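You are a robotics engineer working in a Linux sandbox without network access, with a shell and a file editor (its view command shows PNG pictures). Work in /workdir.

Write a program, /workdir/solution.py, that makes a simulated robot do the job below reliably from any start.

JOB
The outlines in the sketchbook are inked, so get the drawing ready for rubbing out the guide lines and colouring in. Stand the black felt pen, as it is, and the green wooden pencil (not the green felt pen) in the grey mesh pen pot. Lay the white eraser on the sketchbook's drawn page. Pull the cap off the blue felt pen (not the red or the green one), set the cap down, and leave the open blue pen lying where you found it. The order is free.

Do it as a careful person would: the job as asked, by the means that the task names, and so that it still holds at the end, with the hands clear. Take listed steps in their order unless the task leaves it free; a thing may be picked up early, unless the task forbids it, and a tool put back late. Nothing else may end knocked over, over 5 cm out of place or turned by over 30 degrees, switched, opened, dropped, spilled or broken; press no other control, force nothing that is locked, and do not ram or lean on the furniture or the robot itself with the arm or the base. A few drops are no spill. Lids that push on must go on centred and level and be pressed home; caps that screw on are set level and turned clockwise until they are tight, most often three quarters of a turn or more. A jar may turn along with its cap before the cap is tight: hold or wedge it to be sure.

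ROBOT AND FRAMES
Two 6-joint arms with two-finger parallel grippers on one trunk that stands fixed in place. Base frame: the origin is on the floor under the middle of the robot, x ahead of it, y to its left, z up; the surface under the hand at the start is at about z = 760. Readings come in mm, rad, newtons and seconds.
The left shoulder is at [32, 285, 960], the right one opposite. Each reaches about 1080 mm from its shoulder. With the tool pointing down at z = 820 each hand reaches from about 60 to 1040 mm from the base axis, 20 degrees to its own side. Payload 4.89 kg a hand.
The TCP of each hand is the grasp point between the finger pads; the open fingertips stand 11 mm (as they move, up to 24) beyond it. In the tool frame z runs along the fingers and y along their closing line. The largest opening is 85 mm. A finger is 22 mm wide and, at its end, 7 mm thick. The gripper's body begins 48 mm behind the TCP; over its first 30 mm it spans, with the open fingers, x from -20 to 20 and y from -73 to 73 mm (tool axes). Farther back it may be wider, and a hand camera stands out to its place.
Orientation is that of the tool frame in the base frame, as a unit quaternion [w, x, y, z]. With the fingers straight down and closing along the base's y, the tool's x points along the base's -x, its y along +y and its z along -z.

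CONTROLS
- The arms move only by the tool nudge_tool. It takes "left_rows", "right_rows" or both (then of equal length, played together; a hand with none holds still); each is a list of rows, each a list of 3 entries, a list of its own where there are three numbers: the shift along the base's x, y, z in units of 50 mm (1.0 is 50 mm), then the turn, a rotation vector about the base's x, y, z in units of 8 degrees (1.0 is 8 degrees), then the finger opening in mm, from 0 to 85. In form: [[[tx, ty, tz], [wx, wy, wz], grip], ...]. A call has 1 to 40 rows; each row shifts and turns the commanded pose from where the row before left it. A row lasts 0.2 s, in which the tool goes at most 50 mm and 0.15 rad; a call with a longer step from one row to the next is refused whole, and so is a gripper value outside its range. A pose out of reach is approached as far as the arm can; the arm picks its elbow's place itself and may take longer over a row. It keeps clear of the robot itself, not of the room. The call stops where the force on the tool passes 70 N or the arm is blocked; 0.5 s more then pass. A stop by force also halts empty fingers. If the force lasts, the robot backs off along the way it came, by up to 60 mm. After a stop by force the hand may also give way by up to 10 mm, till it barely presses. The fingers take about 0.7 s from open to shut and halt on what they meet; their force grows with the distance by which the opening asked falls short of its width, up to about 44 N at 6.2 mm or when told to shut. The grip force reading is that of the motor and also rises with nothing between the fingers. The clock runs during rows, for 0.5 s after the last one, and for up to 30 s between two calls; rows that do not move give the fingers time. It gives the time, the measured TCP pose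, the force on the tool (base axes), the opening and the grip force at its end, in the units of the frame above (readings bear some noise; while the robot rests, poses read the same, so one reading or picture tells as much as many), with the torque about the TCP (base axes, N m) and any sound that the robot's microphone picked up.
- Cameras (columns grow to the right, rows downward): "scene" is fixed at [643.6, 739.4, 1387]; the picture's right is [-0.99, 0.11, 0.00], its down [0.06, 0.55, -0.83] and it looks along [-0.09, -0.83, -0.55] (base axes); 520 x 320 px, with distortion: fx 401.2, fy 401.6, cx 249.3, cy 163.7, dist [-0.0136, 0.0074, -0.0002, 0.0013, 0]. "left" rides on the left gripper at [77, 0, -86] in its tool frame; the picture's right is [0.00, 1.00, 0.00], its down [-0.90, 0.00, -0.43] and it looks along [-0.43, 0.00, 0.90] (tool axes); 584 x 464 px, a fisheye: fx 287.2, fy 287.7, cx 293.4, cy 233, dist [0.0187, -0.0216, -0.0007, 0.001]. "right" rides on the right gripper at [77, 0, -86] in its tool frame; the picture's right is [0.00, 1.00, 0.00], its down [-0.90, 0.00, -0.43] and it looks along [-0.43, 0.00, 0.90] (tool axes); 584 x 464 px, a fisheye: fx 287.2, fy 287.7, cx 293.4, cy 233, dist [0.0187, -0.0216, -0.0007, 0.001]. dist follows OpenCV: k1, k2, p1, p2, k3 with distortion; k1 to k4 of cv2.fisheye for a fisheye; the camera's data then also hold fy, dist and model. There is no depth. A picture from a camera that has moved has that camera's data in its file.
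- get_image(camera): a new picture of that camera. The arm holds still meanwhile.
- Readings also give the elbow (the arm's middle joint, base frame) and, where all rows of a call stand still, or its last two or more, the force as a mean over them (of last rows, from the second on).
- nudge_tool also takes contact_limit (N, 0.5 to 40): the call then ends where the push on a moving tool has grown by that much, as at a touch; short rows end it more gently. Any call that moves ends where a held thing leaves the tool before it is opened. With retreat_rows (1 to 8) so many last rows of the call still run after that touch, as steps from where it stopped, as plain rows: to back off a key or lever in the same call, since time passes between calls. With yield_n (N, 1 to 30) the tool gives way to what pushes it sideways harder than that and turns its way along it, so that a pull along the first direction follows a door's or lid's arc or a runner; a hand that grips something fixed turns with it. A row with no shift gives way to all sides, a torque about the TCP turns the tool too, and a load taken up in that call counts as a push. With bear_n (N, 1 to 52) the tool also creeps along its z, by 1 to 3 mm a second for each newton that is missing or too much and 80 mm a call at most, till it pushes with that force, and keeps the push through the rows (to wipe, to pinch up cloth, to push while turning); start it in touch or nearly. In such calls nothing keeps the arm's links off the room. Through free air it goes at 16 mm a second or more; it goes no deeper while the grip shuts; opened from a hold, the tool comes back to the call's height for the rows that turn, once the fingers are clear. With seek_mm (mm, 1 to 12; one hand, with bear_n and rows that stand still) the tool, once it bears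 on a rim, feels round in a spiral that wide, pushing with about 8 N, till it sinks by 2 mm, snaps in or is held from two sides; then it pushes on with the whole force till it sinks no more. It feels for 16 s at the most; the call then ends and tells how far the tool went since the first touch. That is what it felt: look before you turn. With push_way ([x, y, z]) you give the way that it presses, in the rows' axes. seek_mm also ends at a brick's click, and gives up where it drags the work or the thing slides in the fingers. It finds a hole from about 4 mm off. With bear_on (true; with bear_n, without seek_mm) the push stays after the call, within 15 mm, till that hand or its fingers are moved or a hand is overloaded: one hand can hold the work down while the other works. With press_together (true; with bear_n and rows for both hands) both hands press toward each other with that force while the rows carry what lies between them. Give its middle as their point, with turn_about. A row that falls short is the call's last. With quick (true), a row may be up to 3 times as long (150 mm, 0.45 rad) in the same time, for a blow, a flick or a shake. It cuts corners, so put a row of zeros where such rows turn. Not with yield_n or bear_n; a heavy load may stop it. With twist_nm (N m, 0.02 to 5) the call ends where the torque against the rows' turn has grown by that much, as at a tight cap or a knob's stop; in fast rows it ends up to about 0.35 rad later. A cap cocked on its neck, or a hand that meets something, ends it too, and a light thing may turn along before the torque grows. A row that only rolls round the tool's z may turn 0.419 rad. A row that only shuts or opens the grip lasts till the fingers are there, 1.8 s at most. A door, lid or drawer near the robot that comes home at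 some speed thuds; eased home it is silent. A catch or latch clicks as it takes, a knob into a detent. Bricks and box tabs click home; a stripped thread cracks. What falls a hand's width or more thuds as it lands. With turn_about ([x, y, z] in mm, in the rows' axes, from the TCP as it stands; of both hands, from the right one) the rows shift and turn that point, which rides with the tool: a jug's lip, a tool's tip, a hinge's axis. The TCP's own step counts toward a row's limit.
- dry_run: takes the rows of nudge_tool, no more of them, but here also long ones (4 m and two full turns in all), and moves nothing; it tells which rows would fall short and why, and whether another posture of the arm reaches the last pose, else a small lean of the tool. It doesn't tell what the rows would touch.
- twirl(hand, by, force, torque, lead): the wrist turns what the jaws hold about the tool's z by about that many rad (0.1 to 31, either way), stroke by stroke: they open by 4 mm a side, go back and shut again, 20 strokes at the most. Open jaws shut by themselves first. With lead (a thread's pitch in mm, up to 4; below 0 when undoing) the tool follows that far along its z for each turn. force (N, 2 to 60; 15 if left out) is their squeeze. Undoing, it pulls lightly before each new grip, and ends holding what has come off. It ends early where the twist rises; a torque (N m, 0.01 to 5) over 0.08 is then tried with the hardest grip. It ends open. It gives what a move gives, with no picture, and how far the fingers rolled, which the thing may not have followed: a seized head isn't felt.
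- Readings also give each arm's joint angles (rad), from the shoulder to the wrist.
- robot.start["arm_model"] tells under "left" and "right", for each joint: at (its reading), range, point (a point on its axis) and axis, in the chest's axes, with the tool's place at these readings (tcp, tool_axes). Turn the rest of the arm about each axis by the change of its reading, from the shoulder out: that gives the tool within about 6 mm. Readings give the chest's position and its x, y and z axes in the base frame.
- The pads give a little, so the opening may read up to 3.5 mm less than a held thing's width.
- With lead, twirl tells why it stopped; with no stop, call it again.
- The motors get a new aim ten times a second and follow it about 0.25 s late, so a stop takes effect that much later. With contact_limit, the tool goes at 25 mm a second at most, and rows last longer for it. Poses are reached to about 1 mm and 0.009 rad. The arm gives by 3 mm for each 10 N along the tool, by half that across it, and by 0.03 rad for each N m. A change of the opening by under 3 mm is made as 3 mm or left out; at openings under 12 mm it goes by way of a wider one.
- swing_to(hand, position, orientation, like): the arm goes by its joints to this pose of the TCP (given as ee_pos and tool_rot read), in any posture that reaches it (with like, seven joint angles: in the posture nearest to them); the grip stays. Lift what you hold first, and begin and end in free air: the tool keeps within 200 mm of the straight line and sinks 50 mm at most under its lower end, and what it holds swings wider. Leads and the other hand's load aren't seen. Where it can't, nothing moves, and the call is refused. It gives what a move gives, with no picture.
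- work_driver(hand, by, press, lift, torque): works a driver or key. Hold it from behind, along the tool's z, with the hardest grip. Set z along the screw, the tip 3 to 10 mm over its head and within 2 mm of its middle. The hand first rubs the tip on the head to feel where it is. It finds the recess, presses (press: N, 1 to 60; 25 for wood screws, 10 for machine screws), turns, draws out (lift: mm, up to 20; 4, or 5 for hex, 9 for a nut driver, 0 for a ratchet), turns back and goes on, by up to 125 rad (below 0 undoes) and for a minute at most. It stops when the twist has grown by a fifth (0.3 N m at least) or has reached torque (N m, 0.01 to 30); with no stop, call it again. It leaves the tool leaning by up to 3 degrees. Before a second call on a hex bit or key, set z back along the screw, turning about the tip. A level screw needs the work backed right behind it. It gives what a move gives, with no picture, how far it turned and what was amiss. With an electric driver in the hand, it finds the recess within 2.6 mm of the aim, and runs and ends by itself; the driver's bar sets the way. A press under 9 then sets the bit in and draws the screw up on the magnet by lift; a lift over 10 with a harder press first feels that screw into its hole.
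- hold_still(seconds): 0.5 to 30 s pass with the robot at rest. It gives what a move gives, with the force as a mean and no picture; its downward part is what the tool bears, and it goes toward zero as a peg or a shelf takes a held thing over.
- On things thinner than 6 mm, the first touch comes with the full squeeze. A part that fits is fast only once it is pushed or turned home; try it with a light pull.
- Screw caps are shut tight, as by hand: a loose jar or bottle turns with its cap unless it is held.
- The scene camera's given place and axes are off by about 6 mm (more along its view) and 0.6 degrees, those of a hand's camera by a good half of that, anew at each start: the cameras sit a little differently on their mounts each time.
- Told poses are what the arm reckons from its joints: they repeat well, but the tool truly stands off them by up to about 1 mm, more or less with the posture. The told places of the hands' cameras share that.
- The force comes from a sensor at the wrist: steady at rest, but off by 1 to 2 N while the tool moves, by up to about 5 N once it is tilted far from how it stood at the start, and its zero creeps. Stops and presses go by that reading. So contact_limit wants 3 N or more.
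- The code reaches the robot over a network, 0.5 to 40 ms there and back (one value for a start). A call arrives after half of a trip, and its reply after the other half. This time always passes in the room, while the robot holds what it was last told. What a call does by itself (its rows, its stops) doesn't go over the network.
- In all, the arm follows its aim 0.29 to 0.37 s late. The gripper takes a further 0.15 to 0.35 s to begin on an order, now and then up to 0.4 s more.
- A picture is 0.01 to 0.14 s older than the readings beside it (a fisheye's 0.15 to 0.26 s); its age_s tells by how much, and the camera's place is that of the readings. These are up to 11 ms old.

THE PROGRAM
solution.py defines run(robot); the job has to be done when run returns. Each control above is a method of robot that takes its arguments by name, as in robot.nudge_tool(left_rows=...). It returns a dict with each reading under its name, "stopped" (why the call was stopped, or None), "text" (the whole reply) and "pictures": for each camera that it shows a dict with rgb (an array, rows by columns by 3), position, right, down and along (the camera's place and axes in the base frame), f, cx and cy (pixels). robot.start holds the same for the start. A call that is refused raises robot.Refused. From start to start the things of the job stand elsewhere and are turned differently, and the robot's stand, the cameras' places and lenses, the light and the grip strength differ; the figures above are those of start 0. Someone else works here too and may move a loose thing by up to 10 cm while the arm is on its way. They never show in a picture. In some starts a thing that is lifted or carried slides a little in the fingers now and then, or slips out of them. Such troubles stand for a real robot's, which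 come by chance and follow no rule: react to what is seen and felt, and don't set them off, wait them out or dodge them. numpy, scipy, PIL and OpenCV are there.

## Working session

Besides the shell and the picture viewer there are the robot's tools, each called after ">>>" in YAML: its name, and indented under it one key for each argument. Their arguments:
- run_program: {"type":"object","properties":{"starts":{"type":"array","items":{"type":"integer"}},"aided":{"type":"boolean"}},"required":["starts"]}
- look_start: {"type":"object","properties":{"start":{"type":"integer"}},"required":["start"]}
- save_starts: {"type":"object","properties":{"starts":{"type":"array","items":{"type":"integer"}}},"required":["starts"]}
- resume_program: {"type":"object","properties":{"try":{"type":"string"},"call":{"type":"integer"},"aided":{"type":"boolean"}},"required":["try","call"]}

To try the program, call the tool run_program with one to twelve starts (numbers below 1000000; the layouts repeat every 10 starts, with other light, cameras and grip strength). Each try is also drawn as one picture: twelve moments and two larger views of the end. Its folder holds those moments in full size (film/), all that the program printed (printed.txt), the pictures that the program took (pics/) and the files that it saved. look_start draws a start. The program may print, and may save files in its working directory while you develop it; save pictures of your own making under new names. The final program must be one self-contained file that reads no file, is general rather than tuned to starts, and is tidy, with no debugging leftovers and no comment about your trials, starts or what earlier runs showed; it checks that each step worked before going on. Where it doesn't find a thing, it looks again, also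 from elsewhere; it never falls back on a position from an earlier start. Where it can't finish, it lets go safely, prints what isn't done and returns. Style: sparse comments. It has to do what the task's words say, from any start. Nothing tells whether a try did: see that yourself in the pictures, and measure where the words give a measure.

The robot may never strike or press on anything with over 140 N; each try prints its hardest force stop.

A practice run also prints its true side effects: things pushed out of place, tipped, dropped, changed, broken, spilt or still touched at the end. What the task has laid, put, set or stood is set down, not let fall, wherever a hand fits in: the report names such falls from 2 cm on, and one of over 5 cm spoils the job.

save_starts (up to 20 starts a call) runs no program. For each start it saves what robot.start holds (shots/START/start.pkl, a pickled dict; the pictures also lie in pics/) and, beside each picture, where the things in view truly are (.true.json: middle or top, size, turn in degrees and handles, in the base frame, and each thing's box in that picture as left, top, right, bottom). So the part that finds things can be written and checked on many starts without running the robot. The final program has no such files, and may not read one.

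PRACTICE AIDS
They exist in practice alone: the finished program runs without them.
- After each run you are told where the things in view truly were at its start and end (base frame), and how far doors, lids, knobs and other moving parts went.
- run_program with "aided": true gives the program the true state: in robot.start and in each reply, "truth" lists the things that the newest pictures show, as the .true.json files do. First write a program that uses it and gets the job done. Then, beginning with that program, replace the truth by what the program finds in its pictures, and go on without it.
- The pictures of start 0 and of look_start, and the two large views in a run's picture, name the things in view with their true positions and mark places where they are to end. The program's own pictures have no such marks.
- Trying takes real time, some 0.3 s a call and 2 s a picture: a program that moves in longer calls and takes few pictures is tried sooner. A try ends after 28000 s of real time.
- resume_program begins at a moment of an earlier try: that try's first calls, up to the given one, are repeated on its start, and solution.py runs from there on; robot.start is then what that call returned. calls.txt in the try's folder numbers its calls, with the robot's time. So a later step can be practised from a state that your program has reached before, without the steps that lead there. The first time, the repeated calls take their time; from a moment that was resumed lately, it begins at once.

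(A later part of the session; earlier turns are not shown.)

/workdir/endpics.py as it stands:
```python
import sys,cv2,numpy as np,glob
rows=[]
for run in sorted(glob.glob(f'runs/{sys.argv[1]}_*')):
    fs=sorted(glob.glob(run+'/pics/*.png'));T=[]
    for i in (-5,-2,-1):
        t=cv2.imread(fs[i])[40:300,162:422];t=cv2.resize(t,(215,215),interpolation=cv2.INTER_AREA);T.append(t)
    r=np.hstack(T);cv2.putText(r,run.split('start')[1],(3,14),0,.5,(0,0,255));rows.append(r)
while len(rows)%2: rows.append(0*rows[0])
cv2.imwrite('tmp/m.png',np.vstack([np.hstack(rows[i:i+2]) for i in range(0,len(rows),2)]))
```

>>> run_program:
  starts: [618230,44571,973862,205943,789314,351205,126846,560177,897428,432989,19750,673094]

```text
start 618230: the program ran to its end; ended at 294 s after 122 calls; force stops 0; side effects: none; picture: runs/018_start618230/film.png
truly, at the start (base frame, mm): felt pen middle [868.0, -109.0, 781.0], turned -137.0 degrees; pen pot top [625.0, 204.0, 764.0], turned 10.0 degrees; drawing pencil middle [555.0, -400.0, 764.0], turned -90.0 degrees; eraser middle [546.0, 220.0, 766.0], turned -78.0 degrees; sketchbook middle [924.0, -126.0, 770.0], turned -111.0 degrees; felt pen middle [621.0, -49.0, 765.0], turned 0.0 degrees; paint jar lid middle [838.0, -302.0, 799.0], turned -73.0 degrees; pen pot middle [625.0, 204.0, 809.0], turned 10.0 degrees; paint jar lid middle [871.0, -320.0, 799.0], turned -113.0 degrees; red paint jar middle [838.0, -302.0, 781.0], turned -73.0 degrees; mobile phone middle [830.0, -467.0, 765.0], turned -127.0 degrees; violet paint jar middle [871.0, -320.0, 781.0], turned -113.0 degrees; pen cap middle [781.0, -232.0, 765.0], turned -43.0 degrees; paint jar lid middle [907.0, -336.0, 766.0], turned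 -70.0 degrees; white paint jar middle [935.0, -354.0, 781.0], turned 178.0 degrees; lamp head middle [1024.0, -402.0, 1002.0], turned to -0.0 degrees (shut 0.0, open 75.0)
truly, at the end (base frame, mm): felt pen middle [634.0, 205.0, 826.0], turned 22.0 degrees; pen pot top [625.0, 204.0, 764.0], turned 10.0 degrees; drawing pencil middle [636.0, 217.0, 836.0], turned 175.0 degrees; eraser middle [927.0, -122.0, 782.0], turned 9.0 degrees; sketchbook middle [924.0, -126.0, 770.0], turned -111.0 degrees; felt pen middle [630.0, -48.0, 764.0], turned 180.0 degrees; pen pot middle [625.0, 204.0, 809.0], turned 10.0 degrees; water spray middle [735.0, -730.0, 872.0], turned -100.0 degrees; mobile phone middle [830.0, -467.0, 765.0], turned -127.0 degrees
truly, parts that move: lamp head turns from 0 (shut) to 75 (open) degrees: -0 at the start, -0 to -0 on the way, -0 at the end; painted page turns from 0 (shut) to 181 (open) degrees: -0 at the start, -0 to -0 on the way, -0 at the end; second page turns from 0 (shut) to 181 (open) degrees: -0 at the start, -0 to -0 on the way, -0 at the end; third page turns from 0 (shut) to 181 (open) degrees: -0 at the start, -0 to -0 on the way, -0 at the end; water spray trigger turns from 0 (shut) to 20 (open) degrees: -0 at the start, -0 to -0 on the way, -0 at the end
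Done.

start 44571: the program ran to its end; ended at 275 s after 118 calls; force stops 0; side effects: none; picture: runs/018_start44571/film.png
truly, at the start (base frame, mm): felt pen middle [868.0, -109.0, 781.0], turned -137.0 degrees; pen pot top [664.0, 430.0, 764.0], turned 151.0 degrees; drawing pencil middle [555.0, -400.0, 764.0], turned -90.0 degrees; eraser middle [610.0, 284.0, 766.0], turned -134.0 degrees; sketchbook middle [924.0, -126.0, 770.0], turned -111.0 degrees; felt pen middle [621.0, -49.0, 765.0], turned 0.0 degrees; pen pot middle [664.0, 430.0, 809.0], turned 151.0 degrees; pen cap middle [621.0, 19.0, 765.0], turned 0.0 degrees; pen cap middle [781.0, -232.0, 765.0], turned -43.0 degrees; paint jar lid middle [838.0, -302.0, 799.0], turned -73.0 degrees; paint palette middle [863.0, 122.0, 764.0], turned -90.0 degrees; red paint jar middle [838.0, -302.0, 781.0], turned -73.0 degrees; paint jar lid middle [871.0, -320.0, 799.0], turned -113.0 degrees; violet paint jar middle [871.0, -320.0, 781.0], turned -113.0 degrees
truly, at the end (base frame, mm): felt pen middle [673.0, 428.0, 825.0], turned -6.0 degrees; pen pot top [664.0, 430.0, 764.0], turned 151.0 degrees; drawing pencil middle [679.0, 439.0, 837.0], turned 125.0 degrees; eraser middle [926.0, -116.0, 782.0], turned -173.0 degrees; sketchbook middle [924.0, -126.0, 770.0], turned -111.0 degrees; felt pen middle [626.0, -49.0, 764.0], turned 178.0 degrees; pen pot middle [664.0, 430.0, 809.0], turned 151.0 degrees; water spray trigger middle [740.0, -700.0, 940.0], turned to -0.0 degrees (shut 0.0, open 20.0); water spray middle [735.0, -730.0, 872.0], turned -100.0 degrees; mobile phone middle [830.0, -467.0, 765.0], turned -127.0 degrees
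truly, parts that move: lamp head turns from 0 (shut) to 75 (open) degrees: -0 at the start, -0 to -0 on the way, -0 at the end; painted page turns from 0 (shut) to 181 (open) degrees: -0 at the start, -0 to -0 on the way, -0 at the end; second page turns from 0 (shut) to 181 (open) degrees: -0 at the start, -0 to -0 on the way, -0 at the end; third page turns from 0 (shut) to 181 (open) degrees: -0 at the start, -0 to -0 on the way, -0 at the end; water spray trigger turns from 0 (shut) to 20 (open) degrees: -0 at the start, -0 to -0 on the way, -0 at the end
Done.

start 973862: the program ran to its end; ended at 294 s after 124 calls; force stops 0; side effects: none; picture: runs/018_start973862/film.png
truly, at the start (base frame, mm): felt pen middle [918.0, -59.0, 781.0], turned -137.0 degrees; pen pot top [652.0, 204.0, 764.0], turned -172.0 degrees; drawing pencil middle [605.0, -350.0, 764.0], turned -90.0 degrees; eraser middle [745.0, 145.0, 766.0], turned 175.0 degrees; sketchbook middle [974.0, -76.0, 770.0], turned -111.0 degrees; felt pen middle [671.0, 1.0, 765.0], turned 0.0 degrees; pen pot middle [652.0, 204.0, 809.0], turned -172.0 degrees; pen cap middle [671.0, 69.0, 765.0], turned 0.0 degrees; paint jar lid middle [888.0, -252.0, 799.0], turned -73.0 degrees; pen cap middle [831.0, -182.0, 765.0], turned -43.0 degrees; red paint jar middle [888.0, -252.0, 781.0], turned -73.0 degrees; paint jar lid middle [921.0, -270.0, 799.0], turned -113.0 degrees; violet paint jar middle [921.0, -270.0, 781.0], turned -113.0 degrees; paint palette middle [913.0, 172.0, 764.0], turned -90.0 degrees; mobile phone middle [880.0, -417.0, 765.0], turned -127.0 degrees; water spray trigger middle [790.0, -650.0, 940.0], turned to -0.0 degrees (shut 0.0, open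 20.0)
truly, at the end (base frame, mm): felt pen middle [660.0, 207.0, 825.0], turned -39.0 degrees; pen pot top [652.0, 204.0, 764.0], turned -172.0 degrees; drawing pencil middle [670.0, 196.0, 837.0], turned 36.0 degrees; eraser middle [965.0, -71.0, 782.0], turned 108.0 degrees; sketchbook middle [974.0, -76.0, 770.0], turned -111.0 degrees; felt pen middle [677.0, 1.0, 764.0], turned 178.0 degrees; pen pot middle [652.0, 204.0, 809.0], turned -172.0 degrees; water spray middle [785.0, -680.0, 872.0], turned -100.0 degrees
truly, parts that move: water spray trigger turns from 0 (shut) to 20 (open) degrees: -0 at the start, -0 to -0 on the way, -0 at the end; painted page turns from 0 (shut) to 181 (open) degrees: -0 at the start, -0 to -0 on the way, -0 at the end; second page turns from 0 (shut) to 181 (open) degrees: -0 at the start, -0 to -0 on the way, -0 at the end; third page turns from 0 (shut) to 181 (open) degrees: -0 at the start, -0 to -0 on the way, -0 at the end
Done.

start 205943: the program ran to its end; ended at 268 s after 116 calls; force stops 0; side effects: none; picture: runs/018_start205943/film.png
truly, at the start (base frame, mm): felt pen middle [918.0, -59.0, 781.0], turned -137.0 degrees; pen pot top [848.0, 423.0, 764.0], turned -161.0 degrees; drawing pencil middle [605.0, -350.0, 764.0], turned -90.0 degrees; eraser middle [799.0, -72.0, 766.0], turned -95.0 degrees; sketchbook middle [974.0, -76.0, 770.0], turned -111.0 degrees; felt pen middle [671.0, 1.0, 765.0], turned 0.0 degrees; pen cap middle [671.0, 69.0, 765.0], turned 0.0 degrees; pen cap middle [831.0, -182.0, 765.0], turned -43.0 degrees; paint jar lid middle [888.0, -252.0, 799.0], turned -73.0 degrees; red paint jar middle [888.0, -252.0, 781.0], turned -73.0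 degrees; paint jar lid middle [921.0, -270.0, 799.0], turned -113.0 degrees
truly, at the end (base frame, mm): felt pen middle [868.0, 428.0, 831.0], turned -4.0 degrees; pen pot top [848.0, 423.0, 764.0], turned -161.0 degrees; drawing pencil middle [846.0, 438.0, 836.0], turned 110.0 degrees; eraser middle [973.0, -65.0, 782.0], turned -151.0 degrees; sketchbook middle [974.0, -76.0, 770.0], turned -111.0 degrees; felt pen middle [677.0, 1.0, 764.0], turned 178.0 degrees; water spray trigger middle [790.0, -650.0, 940.0], turned to -0.0 degrees (shut 0.0, open 20.0); water spray middle [785.0, -680.0, 872.0], turned -100.0 degrees; pen pot middle [848.0, 423.0, 809.0], turned -161.0 degrees
truly, parts that move: water spray trigger turns from 0 (shut) to 20 (open) degrees: -0 at the start, -0 to -0 on the way, -0 at the end; lamp head turns from 0 (shut) to 75 (open) degrees: -0 at the start, -0 to -0 on the way, -0 at the end; painted page turns from 0 (shut) to 181 (open) degrees: -0 at the start, -0 to -0 on the way, -0 at the end; third page turns from 0 (shut) to 181 (open) degrees: -0 at the start, -0 to -0 on the way, -0 at the end; second page turns from 0 (shut) to 181 (open) degrees: -0 at the start, -0 to -0 on the way, -0 at the end
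Done.

start 789314: the program ran to its end; ended at 304 s after 125 calls; force stops 0; side effects: none; picture: runs/018_start789314/film.png
truly, at the start (base frame, mm): felt pen middle [918.0, -9.0, 781.0], turned -137.0 degrees; pen pot top [619.0, 275.0, 764.0], turned -84.0 degrees; drawing pencil middle [605.0, -300.0, 764.0], turned -90.0 degrees; eraser middle [763.0, 264.0, 766.0], turned -81.0 degrees; sketchbook middle [974.0, -26.0, 770.0], turned -111.0 degrees; felt pen middle [671.0, 51.0, 765.0], turned 0.0 degrees; pen pot middle [619.0, 275.0, 809.0], turned -84.0 degrees; pen cap middle [671.0, 119.0, 765.0], turned 0.0 degrees; paint jar lid middle [888.0, -202.0, 799.0], turned -73.0 degrees; water spray trigger middle [790.0, -600.0, 940.0], turned to -0.0 degrees (shut 0.0, open 20.0); pen cap middle [831.0, -132.0, 765.0], turned -43.0 degrees; red paint jar middle [888.0, -202.0, 781.0], turned -73.0 degrees; paint jar lid middle [921.0, -220.0, 799.0], turned -113.0 degrees; mobile phone middle [880.0, -367.0, 765.0], turned -127.0 degrees; violet paint jar middle [921.0, -220.0, 781.0], turned -113.0 degrees
truly, at the end (base frame, mm): felt pen middle [633.0, 288.0, 831.0], turned 1.0 degrees; pen pot top [619.0, 275.0, 764.0], turned -84.0 degrees; drawing pencil middle [638.0, 279.0, 837.0], turned 56.0 degrees; eraser middle [968.0, -25.0, 782.0], turned -31.0 degrees; sketchbook middle [974.0, -26.0, 770.0], turned -111.0 degrees; felt pen middle [673.0, 51.0, 765.0], turned -1.0 degrees; pen pot middle [619.0, 275.0, 809.0], turned -84.0 degrees; water spray trigger middle [790.0, -600.0, 940.0], turned to -0.0 degrees (shut 0.0, open 20.0); water spray middle [785.0, -630.0, 872.0], turned -100.0 degrees
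truly, parts that move: water spray trigger turns from 0 (shut) to 20 (open) degrees: -0 at the start, -0 to -0 on the way, -0 at the end; painted page turns from 0 (shut) to 181 (open) degrees: -0 at the start, -0 to -0 on the way, -0 at the end; second page turns from 0 (shut) to 181 (open) degrees: -0 at the start, -0 to -0 on the way, -0 at the end; third page turns from 0 (shut) to 181 (open) degrees: -0 at the start, -0 to -0 on the way, -0 at the end
Done.

start 351205: the program ran to its end; ended at 296 s after 123 calls; force stops 0; side effects: none; picture: runs/018_start351205/film.png
truly, at the start (base frame, mm): felt pen middle [918.0, -9.0, 781.0], turned -137.0 degrees; pen pot top [818.0, 474.0, 764.0], turned 62.0 degrees; drawing pencil middle [605.0, -300.0, 764.0], turned -90.0 degrees; eraser middle [671.0, 195.0, 766.0], turned 37.0 degrees; sketchbook middle [974.0, -26.0, 770.0], turned -111.0 degrees; felt pen middle [671.0, 51.0, 765.0], turned 0.0 degrees; pen cap middle [671.0, 119.0, 765.0], turned 0.0 degrees; pen cap middle [831.0, -132.0, 765.0], turned -43.0 degrees; paint jar lid middle [888.0, -202.0, 799.0], turned -73.0 degrees; pen pot middle [818.0, 474.0, 809.0], turned 62.0 degrees; red paint jar middle [888.0, -202.0, 781.0], turned -73.0 degrees; paint jar lid middle [921.0, -220.0, 799.0], turned -113.0 degrees; violet paint jar middle [921.0, -220.0, 781.0], turned -113.0 degrees; mobile phone middle [880.0, -367.0, 765.0], turned -127.0 degrees; paint palette middle [913.0, 222.0, 764.0], turned -90.0 degrees; paint jar lid middle [957.0, -236.0, 766.0], turned -70.0 degrees
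truly, at the end (base frame, mm): felt pen middle [825.0, 480.0, 826.0], turned -5.0 degrees; pen pot top [818.0, 474.0, 764.0], turned 62.0 degrees; drawing pencil middle [835.0, 474.0, 836.0], turned -23.0 degrees; eraser middle [971.0, -22.0, 782.0], turned 29.0 degrees; sketchbook middle [974.0, -26.0, 770.0], turned -111.0 degrees; felt pen middle [675.0, 52.0, 764.0], turned 178.0 degrees; water spray trigger middle [790.0, -600.0, 940.0], turned to -0.0 degrees (shut 0.0, open 20.0); water spray middle [785.0, -630.0, 872.0], turned -100.0 degrees; pen pot middle [818.0, 474.0, 809.0], turned 62.0 degrees
truly, parts that move: water spray trigger turns from 0 (shut) to 20 (open) degrees: -0 at the start, -0 to -0 on the way, -0 at the end; painted page turns from 0 (shut) to 181 (open) degrees: -0 at the start, -0 to -0 on the way, -0 at the end; second page turns from 0 (shut) to 181 (open) degrees: -0 at the start, -0 to -0 on the way, -0 at the end; third page turns from 0 (shut) to 181 (open) degrees: -0 at the start, -0 to -0 on the way, -0 at the end
Done.

start 126846: the program ran to its end; ended at 273 s after 117 calls; force stops 0; side effects: none; picture: runs/018_start126846/film.png
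truly, at the start (base frame, mm): felt pen middle [868.0, -59.0, 781.0], turned -137.0 degrees; pen pot top [617.0, 471.0, 764.0], turned -17.0 degrees; drawing pencil middle [555.0, -350.0, 764.0], turned -90.0 degrees; eraser middle [561.0, 215.0, 766.0], turned 163.0 degrees; sketchbook middle [924.0, -76.0, 770.0], turned -111.0 degrees; felt pen middle [621.0, 1.0, 765.0], turned 0.0 degrees; pen pot middle [617.0, 471.0, 809.0], turned -17.0 degrees; pen cap middle [621.0, 69.0, 765.0], turned 0.0 degrees; paint jar lid middle [838.0, -252.0, 799.0], turned -73.0 degrees; pen cap middle [781.0, -182.0, 765.0], turned -43.0 degrees; red paint jar middle [838.0, -252.0, 781.0], turned -73.0 degrees; paint palette middle [863.0, 172.0, 764.0], turned -90.0 degrees; paint jar lid middle [871.0, -270.0, 799.0], turned -113.0 degrees; violet paint jar middle [871.0, -270.0, 781.0], turned -113.0 degrees; mobile phone middle [830.0, -417.0, 765.0], turned -127.0 degrees; paint jar lid middle [907.0, -286.0, 766.0], turned -70.0 degrees
truly, at the end (base frame, mm): felt pen middle [622.0, 477.0, 825.0], turned -9.0 degrees; pen pot top [617.0, 471.0, 764.0], turned -17.0 degrees; drawing pencil middle [636.0, 475.0, 837.0], turned 124.0 degrees; eraser middle [925.0, -76.0, 782.0], turned -172.0 degrees; sketchbook middle [924.0, -76.0, 770.0], turned -111.0 degrees; felt pen middle [625.0, 1.0, 764.0], turned 178.0 degrees; pen pot middle [617.0, 471.0, 809.0], turned -17.0 degrees; water spray trigger middle [740.0, -650.0, 940.0], turned to -0.0 degrees (shut 0.0, open 20.0); water spray middle [735.0, -680.0, 872.0], turned -100.0 degrees; mobile phone middle [830.0, -417.0, 765.0], turned -127.0 degrees
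truly, parts that move: water spray trigger turns from 0 (shut) to 20 (open) degrees: -0 at the start, -0 to -0 on the way, -0 at the end; painted page turns from 0 (shut) to 181 (open) degrees: -0 at the start, -0 to -0 on the way, -0 at the end; second page turns from 0 (shut) to 181 (open) degrees: -0 at the start, -0 to -0 on the way, -0 at the end; third page turns from 0 (shut) to 181 (open) degrees: -0 at the start, -0 to -0 on the way, -0 at the end
Done.

start 560177: the program ran to its end; ended at 321 s after 132 calls; force stops 0; side effects: none; picture: runs/018_start560177/film.png
truly, at the start (base frame, mm): felt pen middle [968.0, -9.0, 781.0], turned -137.0 degrees; pen pot top [730.0, 505.0, 764.0], turned 140.0 degrees; drawing pencil middle [655.0, -300.0, 764.0], turned -90.0 degrees; eraser middle [780.0, -40.0, 766.0], turned 71.0 degrees; sketchbook middle [1024.0, -26.0, 770.0], turned -111.0 degrees; felt pen middle [721.0, 51.0, 765.0], turned 0.0 degrees; pen pot middle [730.0, 505.0, 809.0], turned 140.0 degrees; pen cap middle [721.0, 119.0, 765.0], turned 0.0 degrees; paint palette middle [963.0, 222.0, 764.0], turned -90.0 degrees; pen cap middle [881.0, -132.0, 765.0], turned -43.0 degrees
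truly, at the end (base frame, mm): felt pen middle [738.0, 507.0, 825.0], turned -69.0 degrees; pen pot top [730.0, 505.0, 764.0], turned 140.0 degrees; drawing pencil middle [742.0, 520.0, 837.0], turned 101.0 degrees; eraser middle [984.0, -28.0, 782.0], turned 31.0 degrees; sketchbook middle [1024.0, -26.0, 770.0], turned -111.0 degrees; felt pen middle [726.0, 51.0, 764.0], turned 178.0 degrees; pen pot middle [730.0, 505.0, 809.0], turned 140.0 degrees; water spray trigger middle [840.0, -600.0, 940.0], turned to -0.0 degrees (shut 0.0, open 20.0); water spray middle [835.0, -630.0, 872.0], turned -100.0 degrees
truly, parts that move: water spray trigger turns from 0 (shut) to 20 (open) degrees: -0 at the start, -0 to -0 on the way, -0 at the end; painted page turns from 0 (shut) to 181 (open) degrees: -0 at the start, -0 to -0 on the way, -0 at the end; second page turns from 0 (shut) to 181 (open) degrees: -0 at the start, -0 to -0 on the way, -0 at the end; third page turns from 0 (shut) to 181 (open) degrees: -0 at the start, -0 to -0 on the way, -0 at the end; phone volume key slides from 0 (shut) to 1 (open) mm: -0 at the start, -0 to -0 on the way, -0 at the end
Done.

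start 897428: the program ran to its end; ended at 306 s after 127 calls; force stops 0; side effects: none; picture: runs/018_start897428/film.png
truly, at the start (base frame, mm): felt pen middle [918.0, -59.0, 781.0], turned -137.0 degrees; pen pot top [661.0, 543.0, 764.0], turned -11.0 degrees; drawing pencil middle [605.0, -350.0, 764.0], turned -90.0 degrees; eraser middle [596.0, 99.0, 766.0], turned -39.0 degrees; sketchbook middle [974.0, -76.0, 770.0], turned -111.0 degrees; felt pen middle [671.0, 1.0, 765.0], turned 0.0 degrees; pen cap middle [671.0, 69.0, 765.0], turned 0.0 degrees; paint jar lid middle [888.0, -252.0, 799.0], turned -73.0 degrees; pen cap middle [831.0, -182.0, 765.0], turned -43.0 degrees; red paint jar middle [888.0, -252.0, 781.0], turned -73.0 degrees; water spray trigger middle [790.0, -650.0, 940.0], turned to -0.0 degrees (shut 0.0, open 20.0); paint jar lid middle [921.0, -270.0, 799.0], turned -113.0 degrees; pen pot middle [661.0, 543.0, 809.0], turned -11.0 degrees; mobile phone middle [880.0, -417.0, 765.0], turned -127.0 degrees; violet paint jar middle [921.0, -270.0, 781.0], turned -113.0 degrees
truly, at the end (base frame, mm): felt pen middle [666.0, 551.0, 825.0], turned 3.0 degrees; pen pot top [661.0, 543.0, 764.0], turned -11.0 degrees; drawing pencil middle [682.0, 549.0, 839.0], turned 68.0 degrees; eraser middle [976.0, -65.0, 782.0], turned -153.0 degrees; sketchbook middle [974.0, -76.0, 770.0], turned -111.0 degrees; felt pen middle [677.0, 1.0, 764.0], turned 179.0 degrees; pen pot middle [661.0, 543.0, 809.0], turned -11.0 degrees; water spray trigger middle [790.0, -650.0, 940.0], turned to -0.0 degrees (shut 0.0, open 20.0); water spray middle [785.0, -680.0, 872.0], turned -100.0 degrees
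truly, parts that move: water spray trigger turns from 0 (shut) to 20 (open) degrees: -0 at the start, -0 to -0 on the way, -0 at the end; lamp head turns from 0 (shut) to 75 (open) degrees: -0 at the start, -0 to -0 on the way, -0 at the end; painted page turns from 0 (shut) to 181 (open) degrees: -0 at the start, -0 to -0 on the way, -0 at the end; second page turns from 0 (shut) to 181 (open) degrees: -0 at the start, -0 to -0 on the way, -0 at the end; third page turns from 0 (shut) to 181 (open) degrees: -0 at the start, -0 to -0 on the way, -0 at the end
laying the eraser on the page: the eraser is no longer where it was
Done.

start 432989: the program ran to its end; ended at 267 s after 116 calls; force stops 0; side effects: none; picture: runs/018_start432989/film.png
truly, at the start (base frame, mm): felt pen middle [918.0, -109.0, 781.0], turned -137.0 degrees; pen pot top [718.0, 476.0, 764.0], turned 104.0 degrees; drawing pencil middle [605.0, -400.0, 764.0], turned -90.0 degrees; eraser middle [750.0, -139.0, 766.0], turned -26.0 degrees; sketchbook middle [974.0, -126.0, 770.0], turned -111.0 degrees; felt pen middle [671.0, -49.0, 765.0], turned 0.0 degrees; pen cap middle [671.0, 19.0, 765.0], turned 0.0 degrees; pen cap middle [831.0, -232.0, 765.0], turned -43.0 degrees; pen pot middle [718.0, 476.0, 809.0], turned 104.0 degrees; paint jar lid middle [888.0, -302.0, 799.0], turned -73.0 degrees; red paint jar middle [888.0, -302.0, 781.0], turned -73.0 degrees; paint palette middle [913.0, 122.0, 764.0], turned -90.0 degrees; paint jar lid middle [921.0, -320.0, 799.0], turned -113.0 degrees; violet paint jar middle [921.0, -320.0, 781.0], turned -113.0 degrees; mobile phone middle [880.0, -467.0, 765.0], turned -127.0 degrees; paint jar lid middle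 [957.0, -336.0, 766.0], turned -70.0 degrees
truly, at the end (base frame, mm): felt pen middle [722.0, 485.0, 826.0], turned -35.0 degrees; pen pot top [718.0, 476.0, 764.0], turned 104.0 degrees; drawing pencil middle [734.0, 480.0, 836.0], turned -80.0 degrees; eraser middle [973.0, -116.0, 782.0], turned 9.0 degrees; sketchbook middle [974.0, -126.0, 770.0], turned -111.0 degrees; felt pen middle [676.0, -49.0, 764.0], turned 178.0 degrees; pen pot middle [718.0, 476.0, 809.0], turned 104.0 degrees; water spray trigger middle [790.0, -700.0, 940.0], turned to -0.0 degrees (shut 0.0, open 20.0)
truly, parts that move: water spray trigger turns from 0 (shut) to 20 (open) degrees: -0 at the start, -0 to -0 on the way, -0 at the end; painted page turns from 0 (shut) to 181 (open) degrees: -0 at the start, -0 to -0 on the way, -0 at the end; second page turns from 0 (shut) to 181 (open) degrees: -0 at the start, -0 to -0 on the way, -0 at the end; third page turns from 0 (shut) to 181 (open) degrees: -0 at the start, -0 to -0 on the way, -0 at the end
Done.

start 19750: the program ran to its end; ended at 301 s after 123 calls; force stops 0; side effects: none; picture: runs/018_start19750/film.png
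truly, at the start (base frame, mm): felt pen middle [868.0, -109.0, 781.0], turned -137.0 degrees; pen pot top [625.0, 204.0, 764.0], turned 10.0 degrees; drawing pencil middle [555.0, -400.0, 764.0], turned -90.0 degrees; eraser middle [546.0, 220.0, 766.0], turned -78.0 degrees; sketchbook middle [924.0, -126.0, 770.0], turned -111.0 degrees; felt pen middle [621.0, -48.0, 765.0], turned 0.0 degrees; pen pot middle [625.0, 204.0, 809.0], turned 10.0 degrees; paint jar lid middle [838.0, -302.0, 799.0], turned -73.0 degrees; pen cap middle [781.0, -232.0, 765.0], turned -43.0 degrees; red paint jar middle [838.0, -302.0, 781.0], turned -73.0 degrees; paint jar lid middle [871.0, -319.0, 799.0], turned -113.0 degrees; mobile phone middle [830.0, -467.0, 765.0], turned -127.0 degrees; violet paint jar middle [871.0, -319.0, 781.0], turned -113.0 degrees; paint palette middle [863.0, 122.0, 764.0], turned -90.0 degrees; water spray trigger middle [740.0, -700.0, 940.0], turned to -0.0 degrees (shut 0.0, open 20.0); pen cap middle [621.0, 19.0, 765.0], turned 0.0 degrees
truly, at the end (base frame, mm): felt pen middle [630.0, 212.0, 825.0], turned 16.0 degrees; pen pot top [625.0, 204.0, 764.0], turned 10.0 degrees; drawing pencil middle [644.0, 208.0, 837.0], turned 2.0 degrees; eraser middle [926.0, -119.0, 782.0], turned -52.0 degrees; sketchbook middle [924.0, -126.0, 770.0], turned -111.0 degrees; felt pen middle [627.0, -49.0, 764.0], turned 178.0 degrees; pen pot middle [625.0, 204.0, 809.0], turned 10.0 degrees; water spray trigger middle [740.0, -700.0, 940.0], turned to -0.0 degrees (shut 0.0, open 20.0); water spray middle [735.0, -730.0, 872.0], turned -100.0 degrees; mobile phone middle [830.0, -467.0, 765.0], turned -127.0 degrees
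truly, parts that move: water spray trigger turns from 0 (shut) to 20 (open) degrees: -0 at the start, -0 to -0 on the way, -0 at the end; lamp head turns from 0 (shut) to 75 (open) degrees: -0 at the start, -0 to -0 on the way, -0 at the end; painted page turns from 0 (shut) to 181 (open) degrees: -0 at the start, -0 to -0 on the way, -0 at the end; third page turns from 0 (shut) to 181 (open) degrees: -0 at the start, -0 to -0 on the way, -0 at the end; second page turns from 0 (shut) to 181 (open) degrees: -0 at the start, -0 to -0 on the way, -0 at the end
Done.

start 673094: the program ran to its end; ended at 310 s after 125 calls; force stops 0; side effects: none; picture: runs/018_start673094/film.png
truly, at the start (base frame, mm): felt pen middle [918.0, -9.0, 781.0], turned -137.0 degrees; pen pot top [619.0, 275.0, 764.0], turned -84.0 degrees; drawing pencil middle [605.0, -300.0, 764.0], turned -90.0 degrees; eraser middle [763.0, 264.0, 766.0], turned -81.0 degrees; sketchbook middle [974.0, -26.0, 770.0], turned -111.0 degrees; felt pen middle [671.0, 51.0, 765.0], turned 0.0 degrees; paint jar lid middle [888.0, -202.0, 799.0], turned -73.0 degrees; pen pot middle [619.0, 275.0, 809.0], turned -84.0 degrees; mobile phone middle [880.0, -367.0, 765.0], turned -127.0 degrees; paint jar lid middle [921.0, -220.0, 799.0], turned -113.0 degrees; red paint jar middle [888.0, -202.0, 781.0], turned -73.0 degrees; water spray trigger middle [790.0, -600.0, 940.0], turned to -0.0 degrees (shut 0.0, open 20.0); pen cap middle [831.0, -132.0, 765.0], turned -43.0 degrees; violet paint jar middle [921.0, -220.0, 781.0], turned -113.0 degrees; paint jar lid middle [957.0, -236.0, 766.0], turned -70.0 degrees; white paint jar middle [985.0, -254.0, 781.0], turned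 178.0 degrees
truly, at the end (base frame, mm): felt pen middle [625.0, 283.0, 825.0], turned -12.0 degrees; pen pot top [619.0, 275.0, 764.0], turned -84.0 degrees; drawing pencil middle [638.0, 277.0, 837.0], turned 59.0 degrees; eraser middle [968.0, -20.0, 782.0], turned -32.0 degrees; sketchbook middle [974.0, -26.0, 770.0], turned -111.0 degrees; felt pen middle [670.0, 52.0, 765.0], turned 179.0 degrees; pen pot middle [619.0, 275.0, 809.0], turned -84.0 degrees; water spray trigger middle [790.0, -600.0, 940.0], turned to -0.0 degrees (shut 0.0, open 20.0); water spray middle [785.0, -630.0, 872.0], turned -100.0 degrees
truly, parts that move: water spray trigger turns from 0 (shut) to 20 (open) degrees: -0 at the start, -0 to -0 on the way, -0 at the end; painted page turns from 0 (shut) to 181 (open) degrees: -0 at the start, -0 to -0 on the way, -0 at the end; second page turns from 0 (shut) to 181 (open) degrees: -0 at the start, -0 to -0 on the way, -0 at the end; third page turns from 0 (shut) to 181 (open) degrees: -0 at the start, -0 to -0 on the way, -0 at the end
Done.
```

```bash
cd /workdir; python3 endpics.py 018; cmp solution.py tmp/solution_v017.py && cmp solution.py runs/018_start673094/solution.py && echo same; grep -nE "open\(|import |pickle|json|truth|aided" solution.py; python3 -m pyflakes solution.py 2>/dev/null; grep -h -v "^Done" runs/01[78]_*/printed.txt | sort | uniq -c; grep -n "#" solution.py | cut -c1-150
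```

```text
same
3:from dataclasses import dataclass, replace
4:from functools import cached_property, lru_cache, partial
5:from itertools import product
7:import cv2
8:import numpy as np
9:from scipy.spatial.distance import cdist
10:from scipy.spatial.transform import Rotation
      4 laying the eraser on the page: the eraser is no longer where it was
      1 laying the eraser on the page: the eraser slipped out of the left hand
      1 laying the eraser on the page: the eraser slipped out of the right hand
      1 laying the eraser on the page: the right hand fell short
18:DESK = (380, 1260, -700, 740)  # x and y range of all that is looked at
23:# Rear end, front end, width and height of the things that get handled.
28:CAP_AT = 67.0  # the cap's middle along the shut pen
35:# ---------------------------------------------------------------- geometry
229:# ---------------------------------------------------------------- vision
231:# Weights on log red, green and blue.
235:TINT = np.zeros(3)  # stands for any hue
369:# Points that have no hue, with the most tint and the least light that they may show.
372:# Where in each thing the seed points of the search lie, and the score that counts as found.
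376:# The colour of a standing pen, its level, and the stretch from the foot over which it shows.
403:        if kind == BLACK:  # its glint would split the barrel
427:            if self.kind == POT and mark is self.marks[0]:  # the rim shows only where it is the outline
515:        return score, score * extent ** 0.25  # of two lines that fit, the longer one reaches the pen's ends
546:# ---------------------------------------------------------------- the desk, as far as it is known
549:CARRY = TABLE + 34.0  # clears all that lies flat
550:CLUTTER = TABLE + 55.0  # taken as the height of whatever else stands about
618:# ---------------------------------------------------------------- the robot
790:        # Close to either end, the way may be as tight as that end is.
809:# ---------------------------------------------------------------- planning
813:RELEASE = 22  # the opening that lets a pen go in the pot
814:BY_THE_TIP = {BLACK: 41.0, PENCIL: 53.0}  # where a pen is held to stand it tip up
815:MIDDLE = np.array([620.0, -150.0])  # both hands work with ease about here
866:        self.used = []  # grips that were begun; a second try takes another
1063:# ---------------------------------------------------------------- the job
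1066:# Hand, x, y, heading and lean of the views that together cover the desk, and a second set.
1078:        self.home = None  # where the blue pen was found
1079:        self.offered = set()  # the pens that have been taken to the pot
1080:        self.doubted = []  # things that once didn't show to the hand above them
1083:    # Finding things
1170:    # Handling things
1260:    # The steps: each tells whether it finds its part done, and else works on it.
1382:    # The whole
```

View /workdir/tmp/m.png

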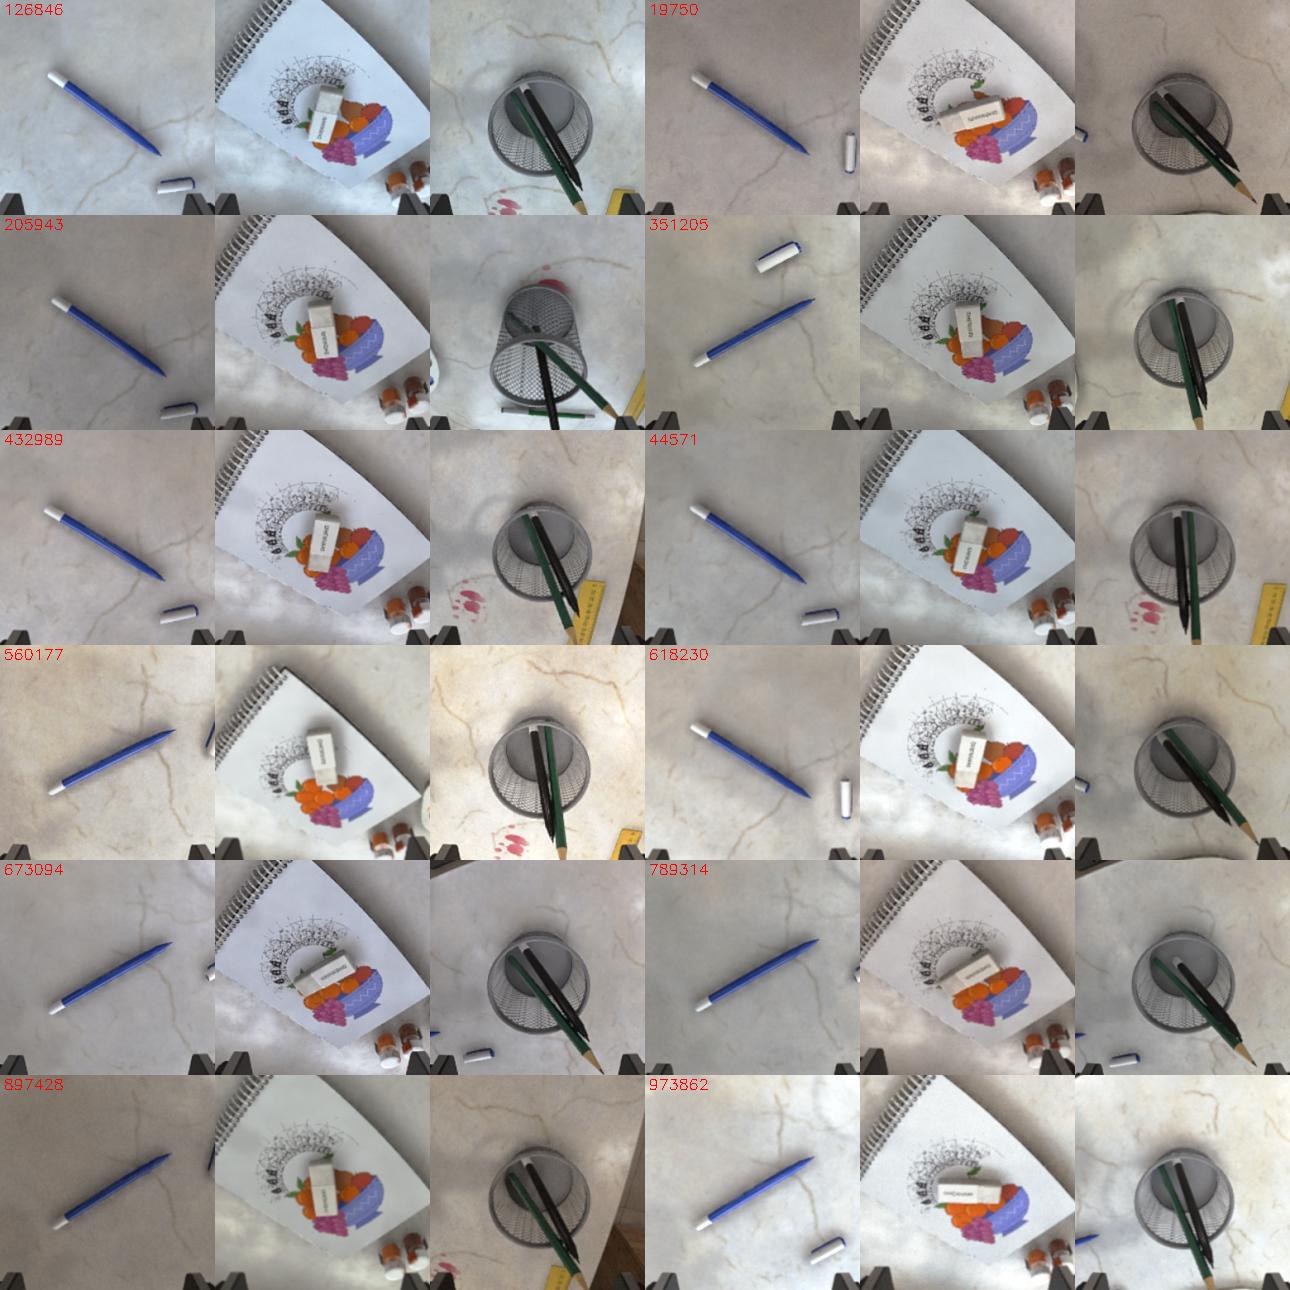

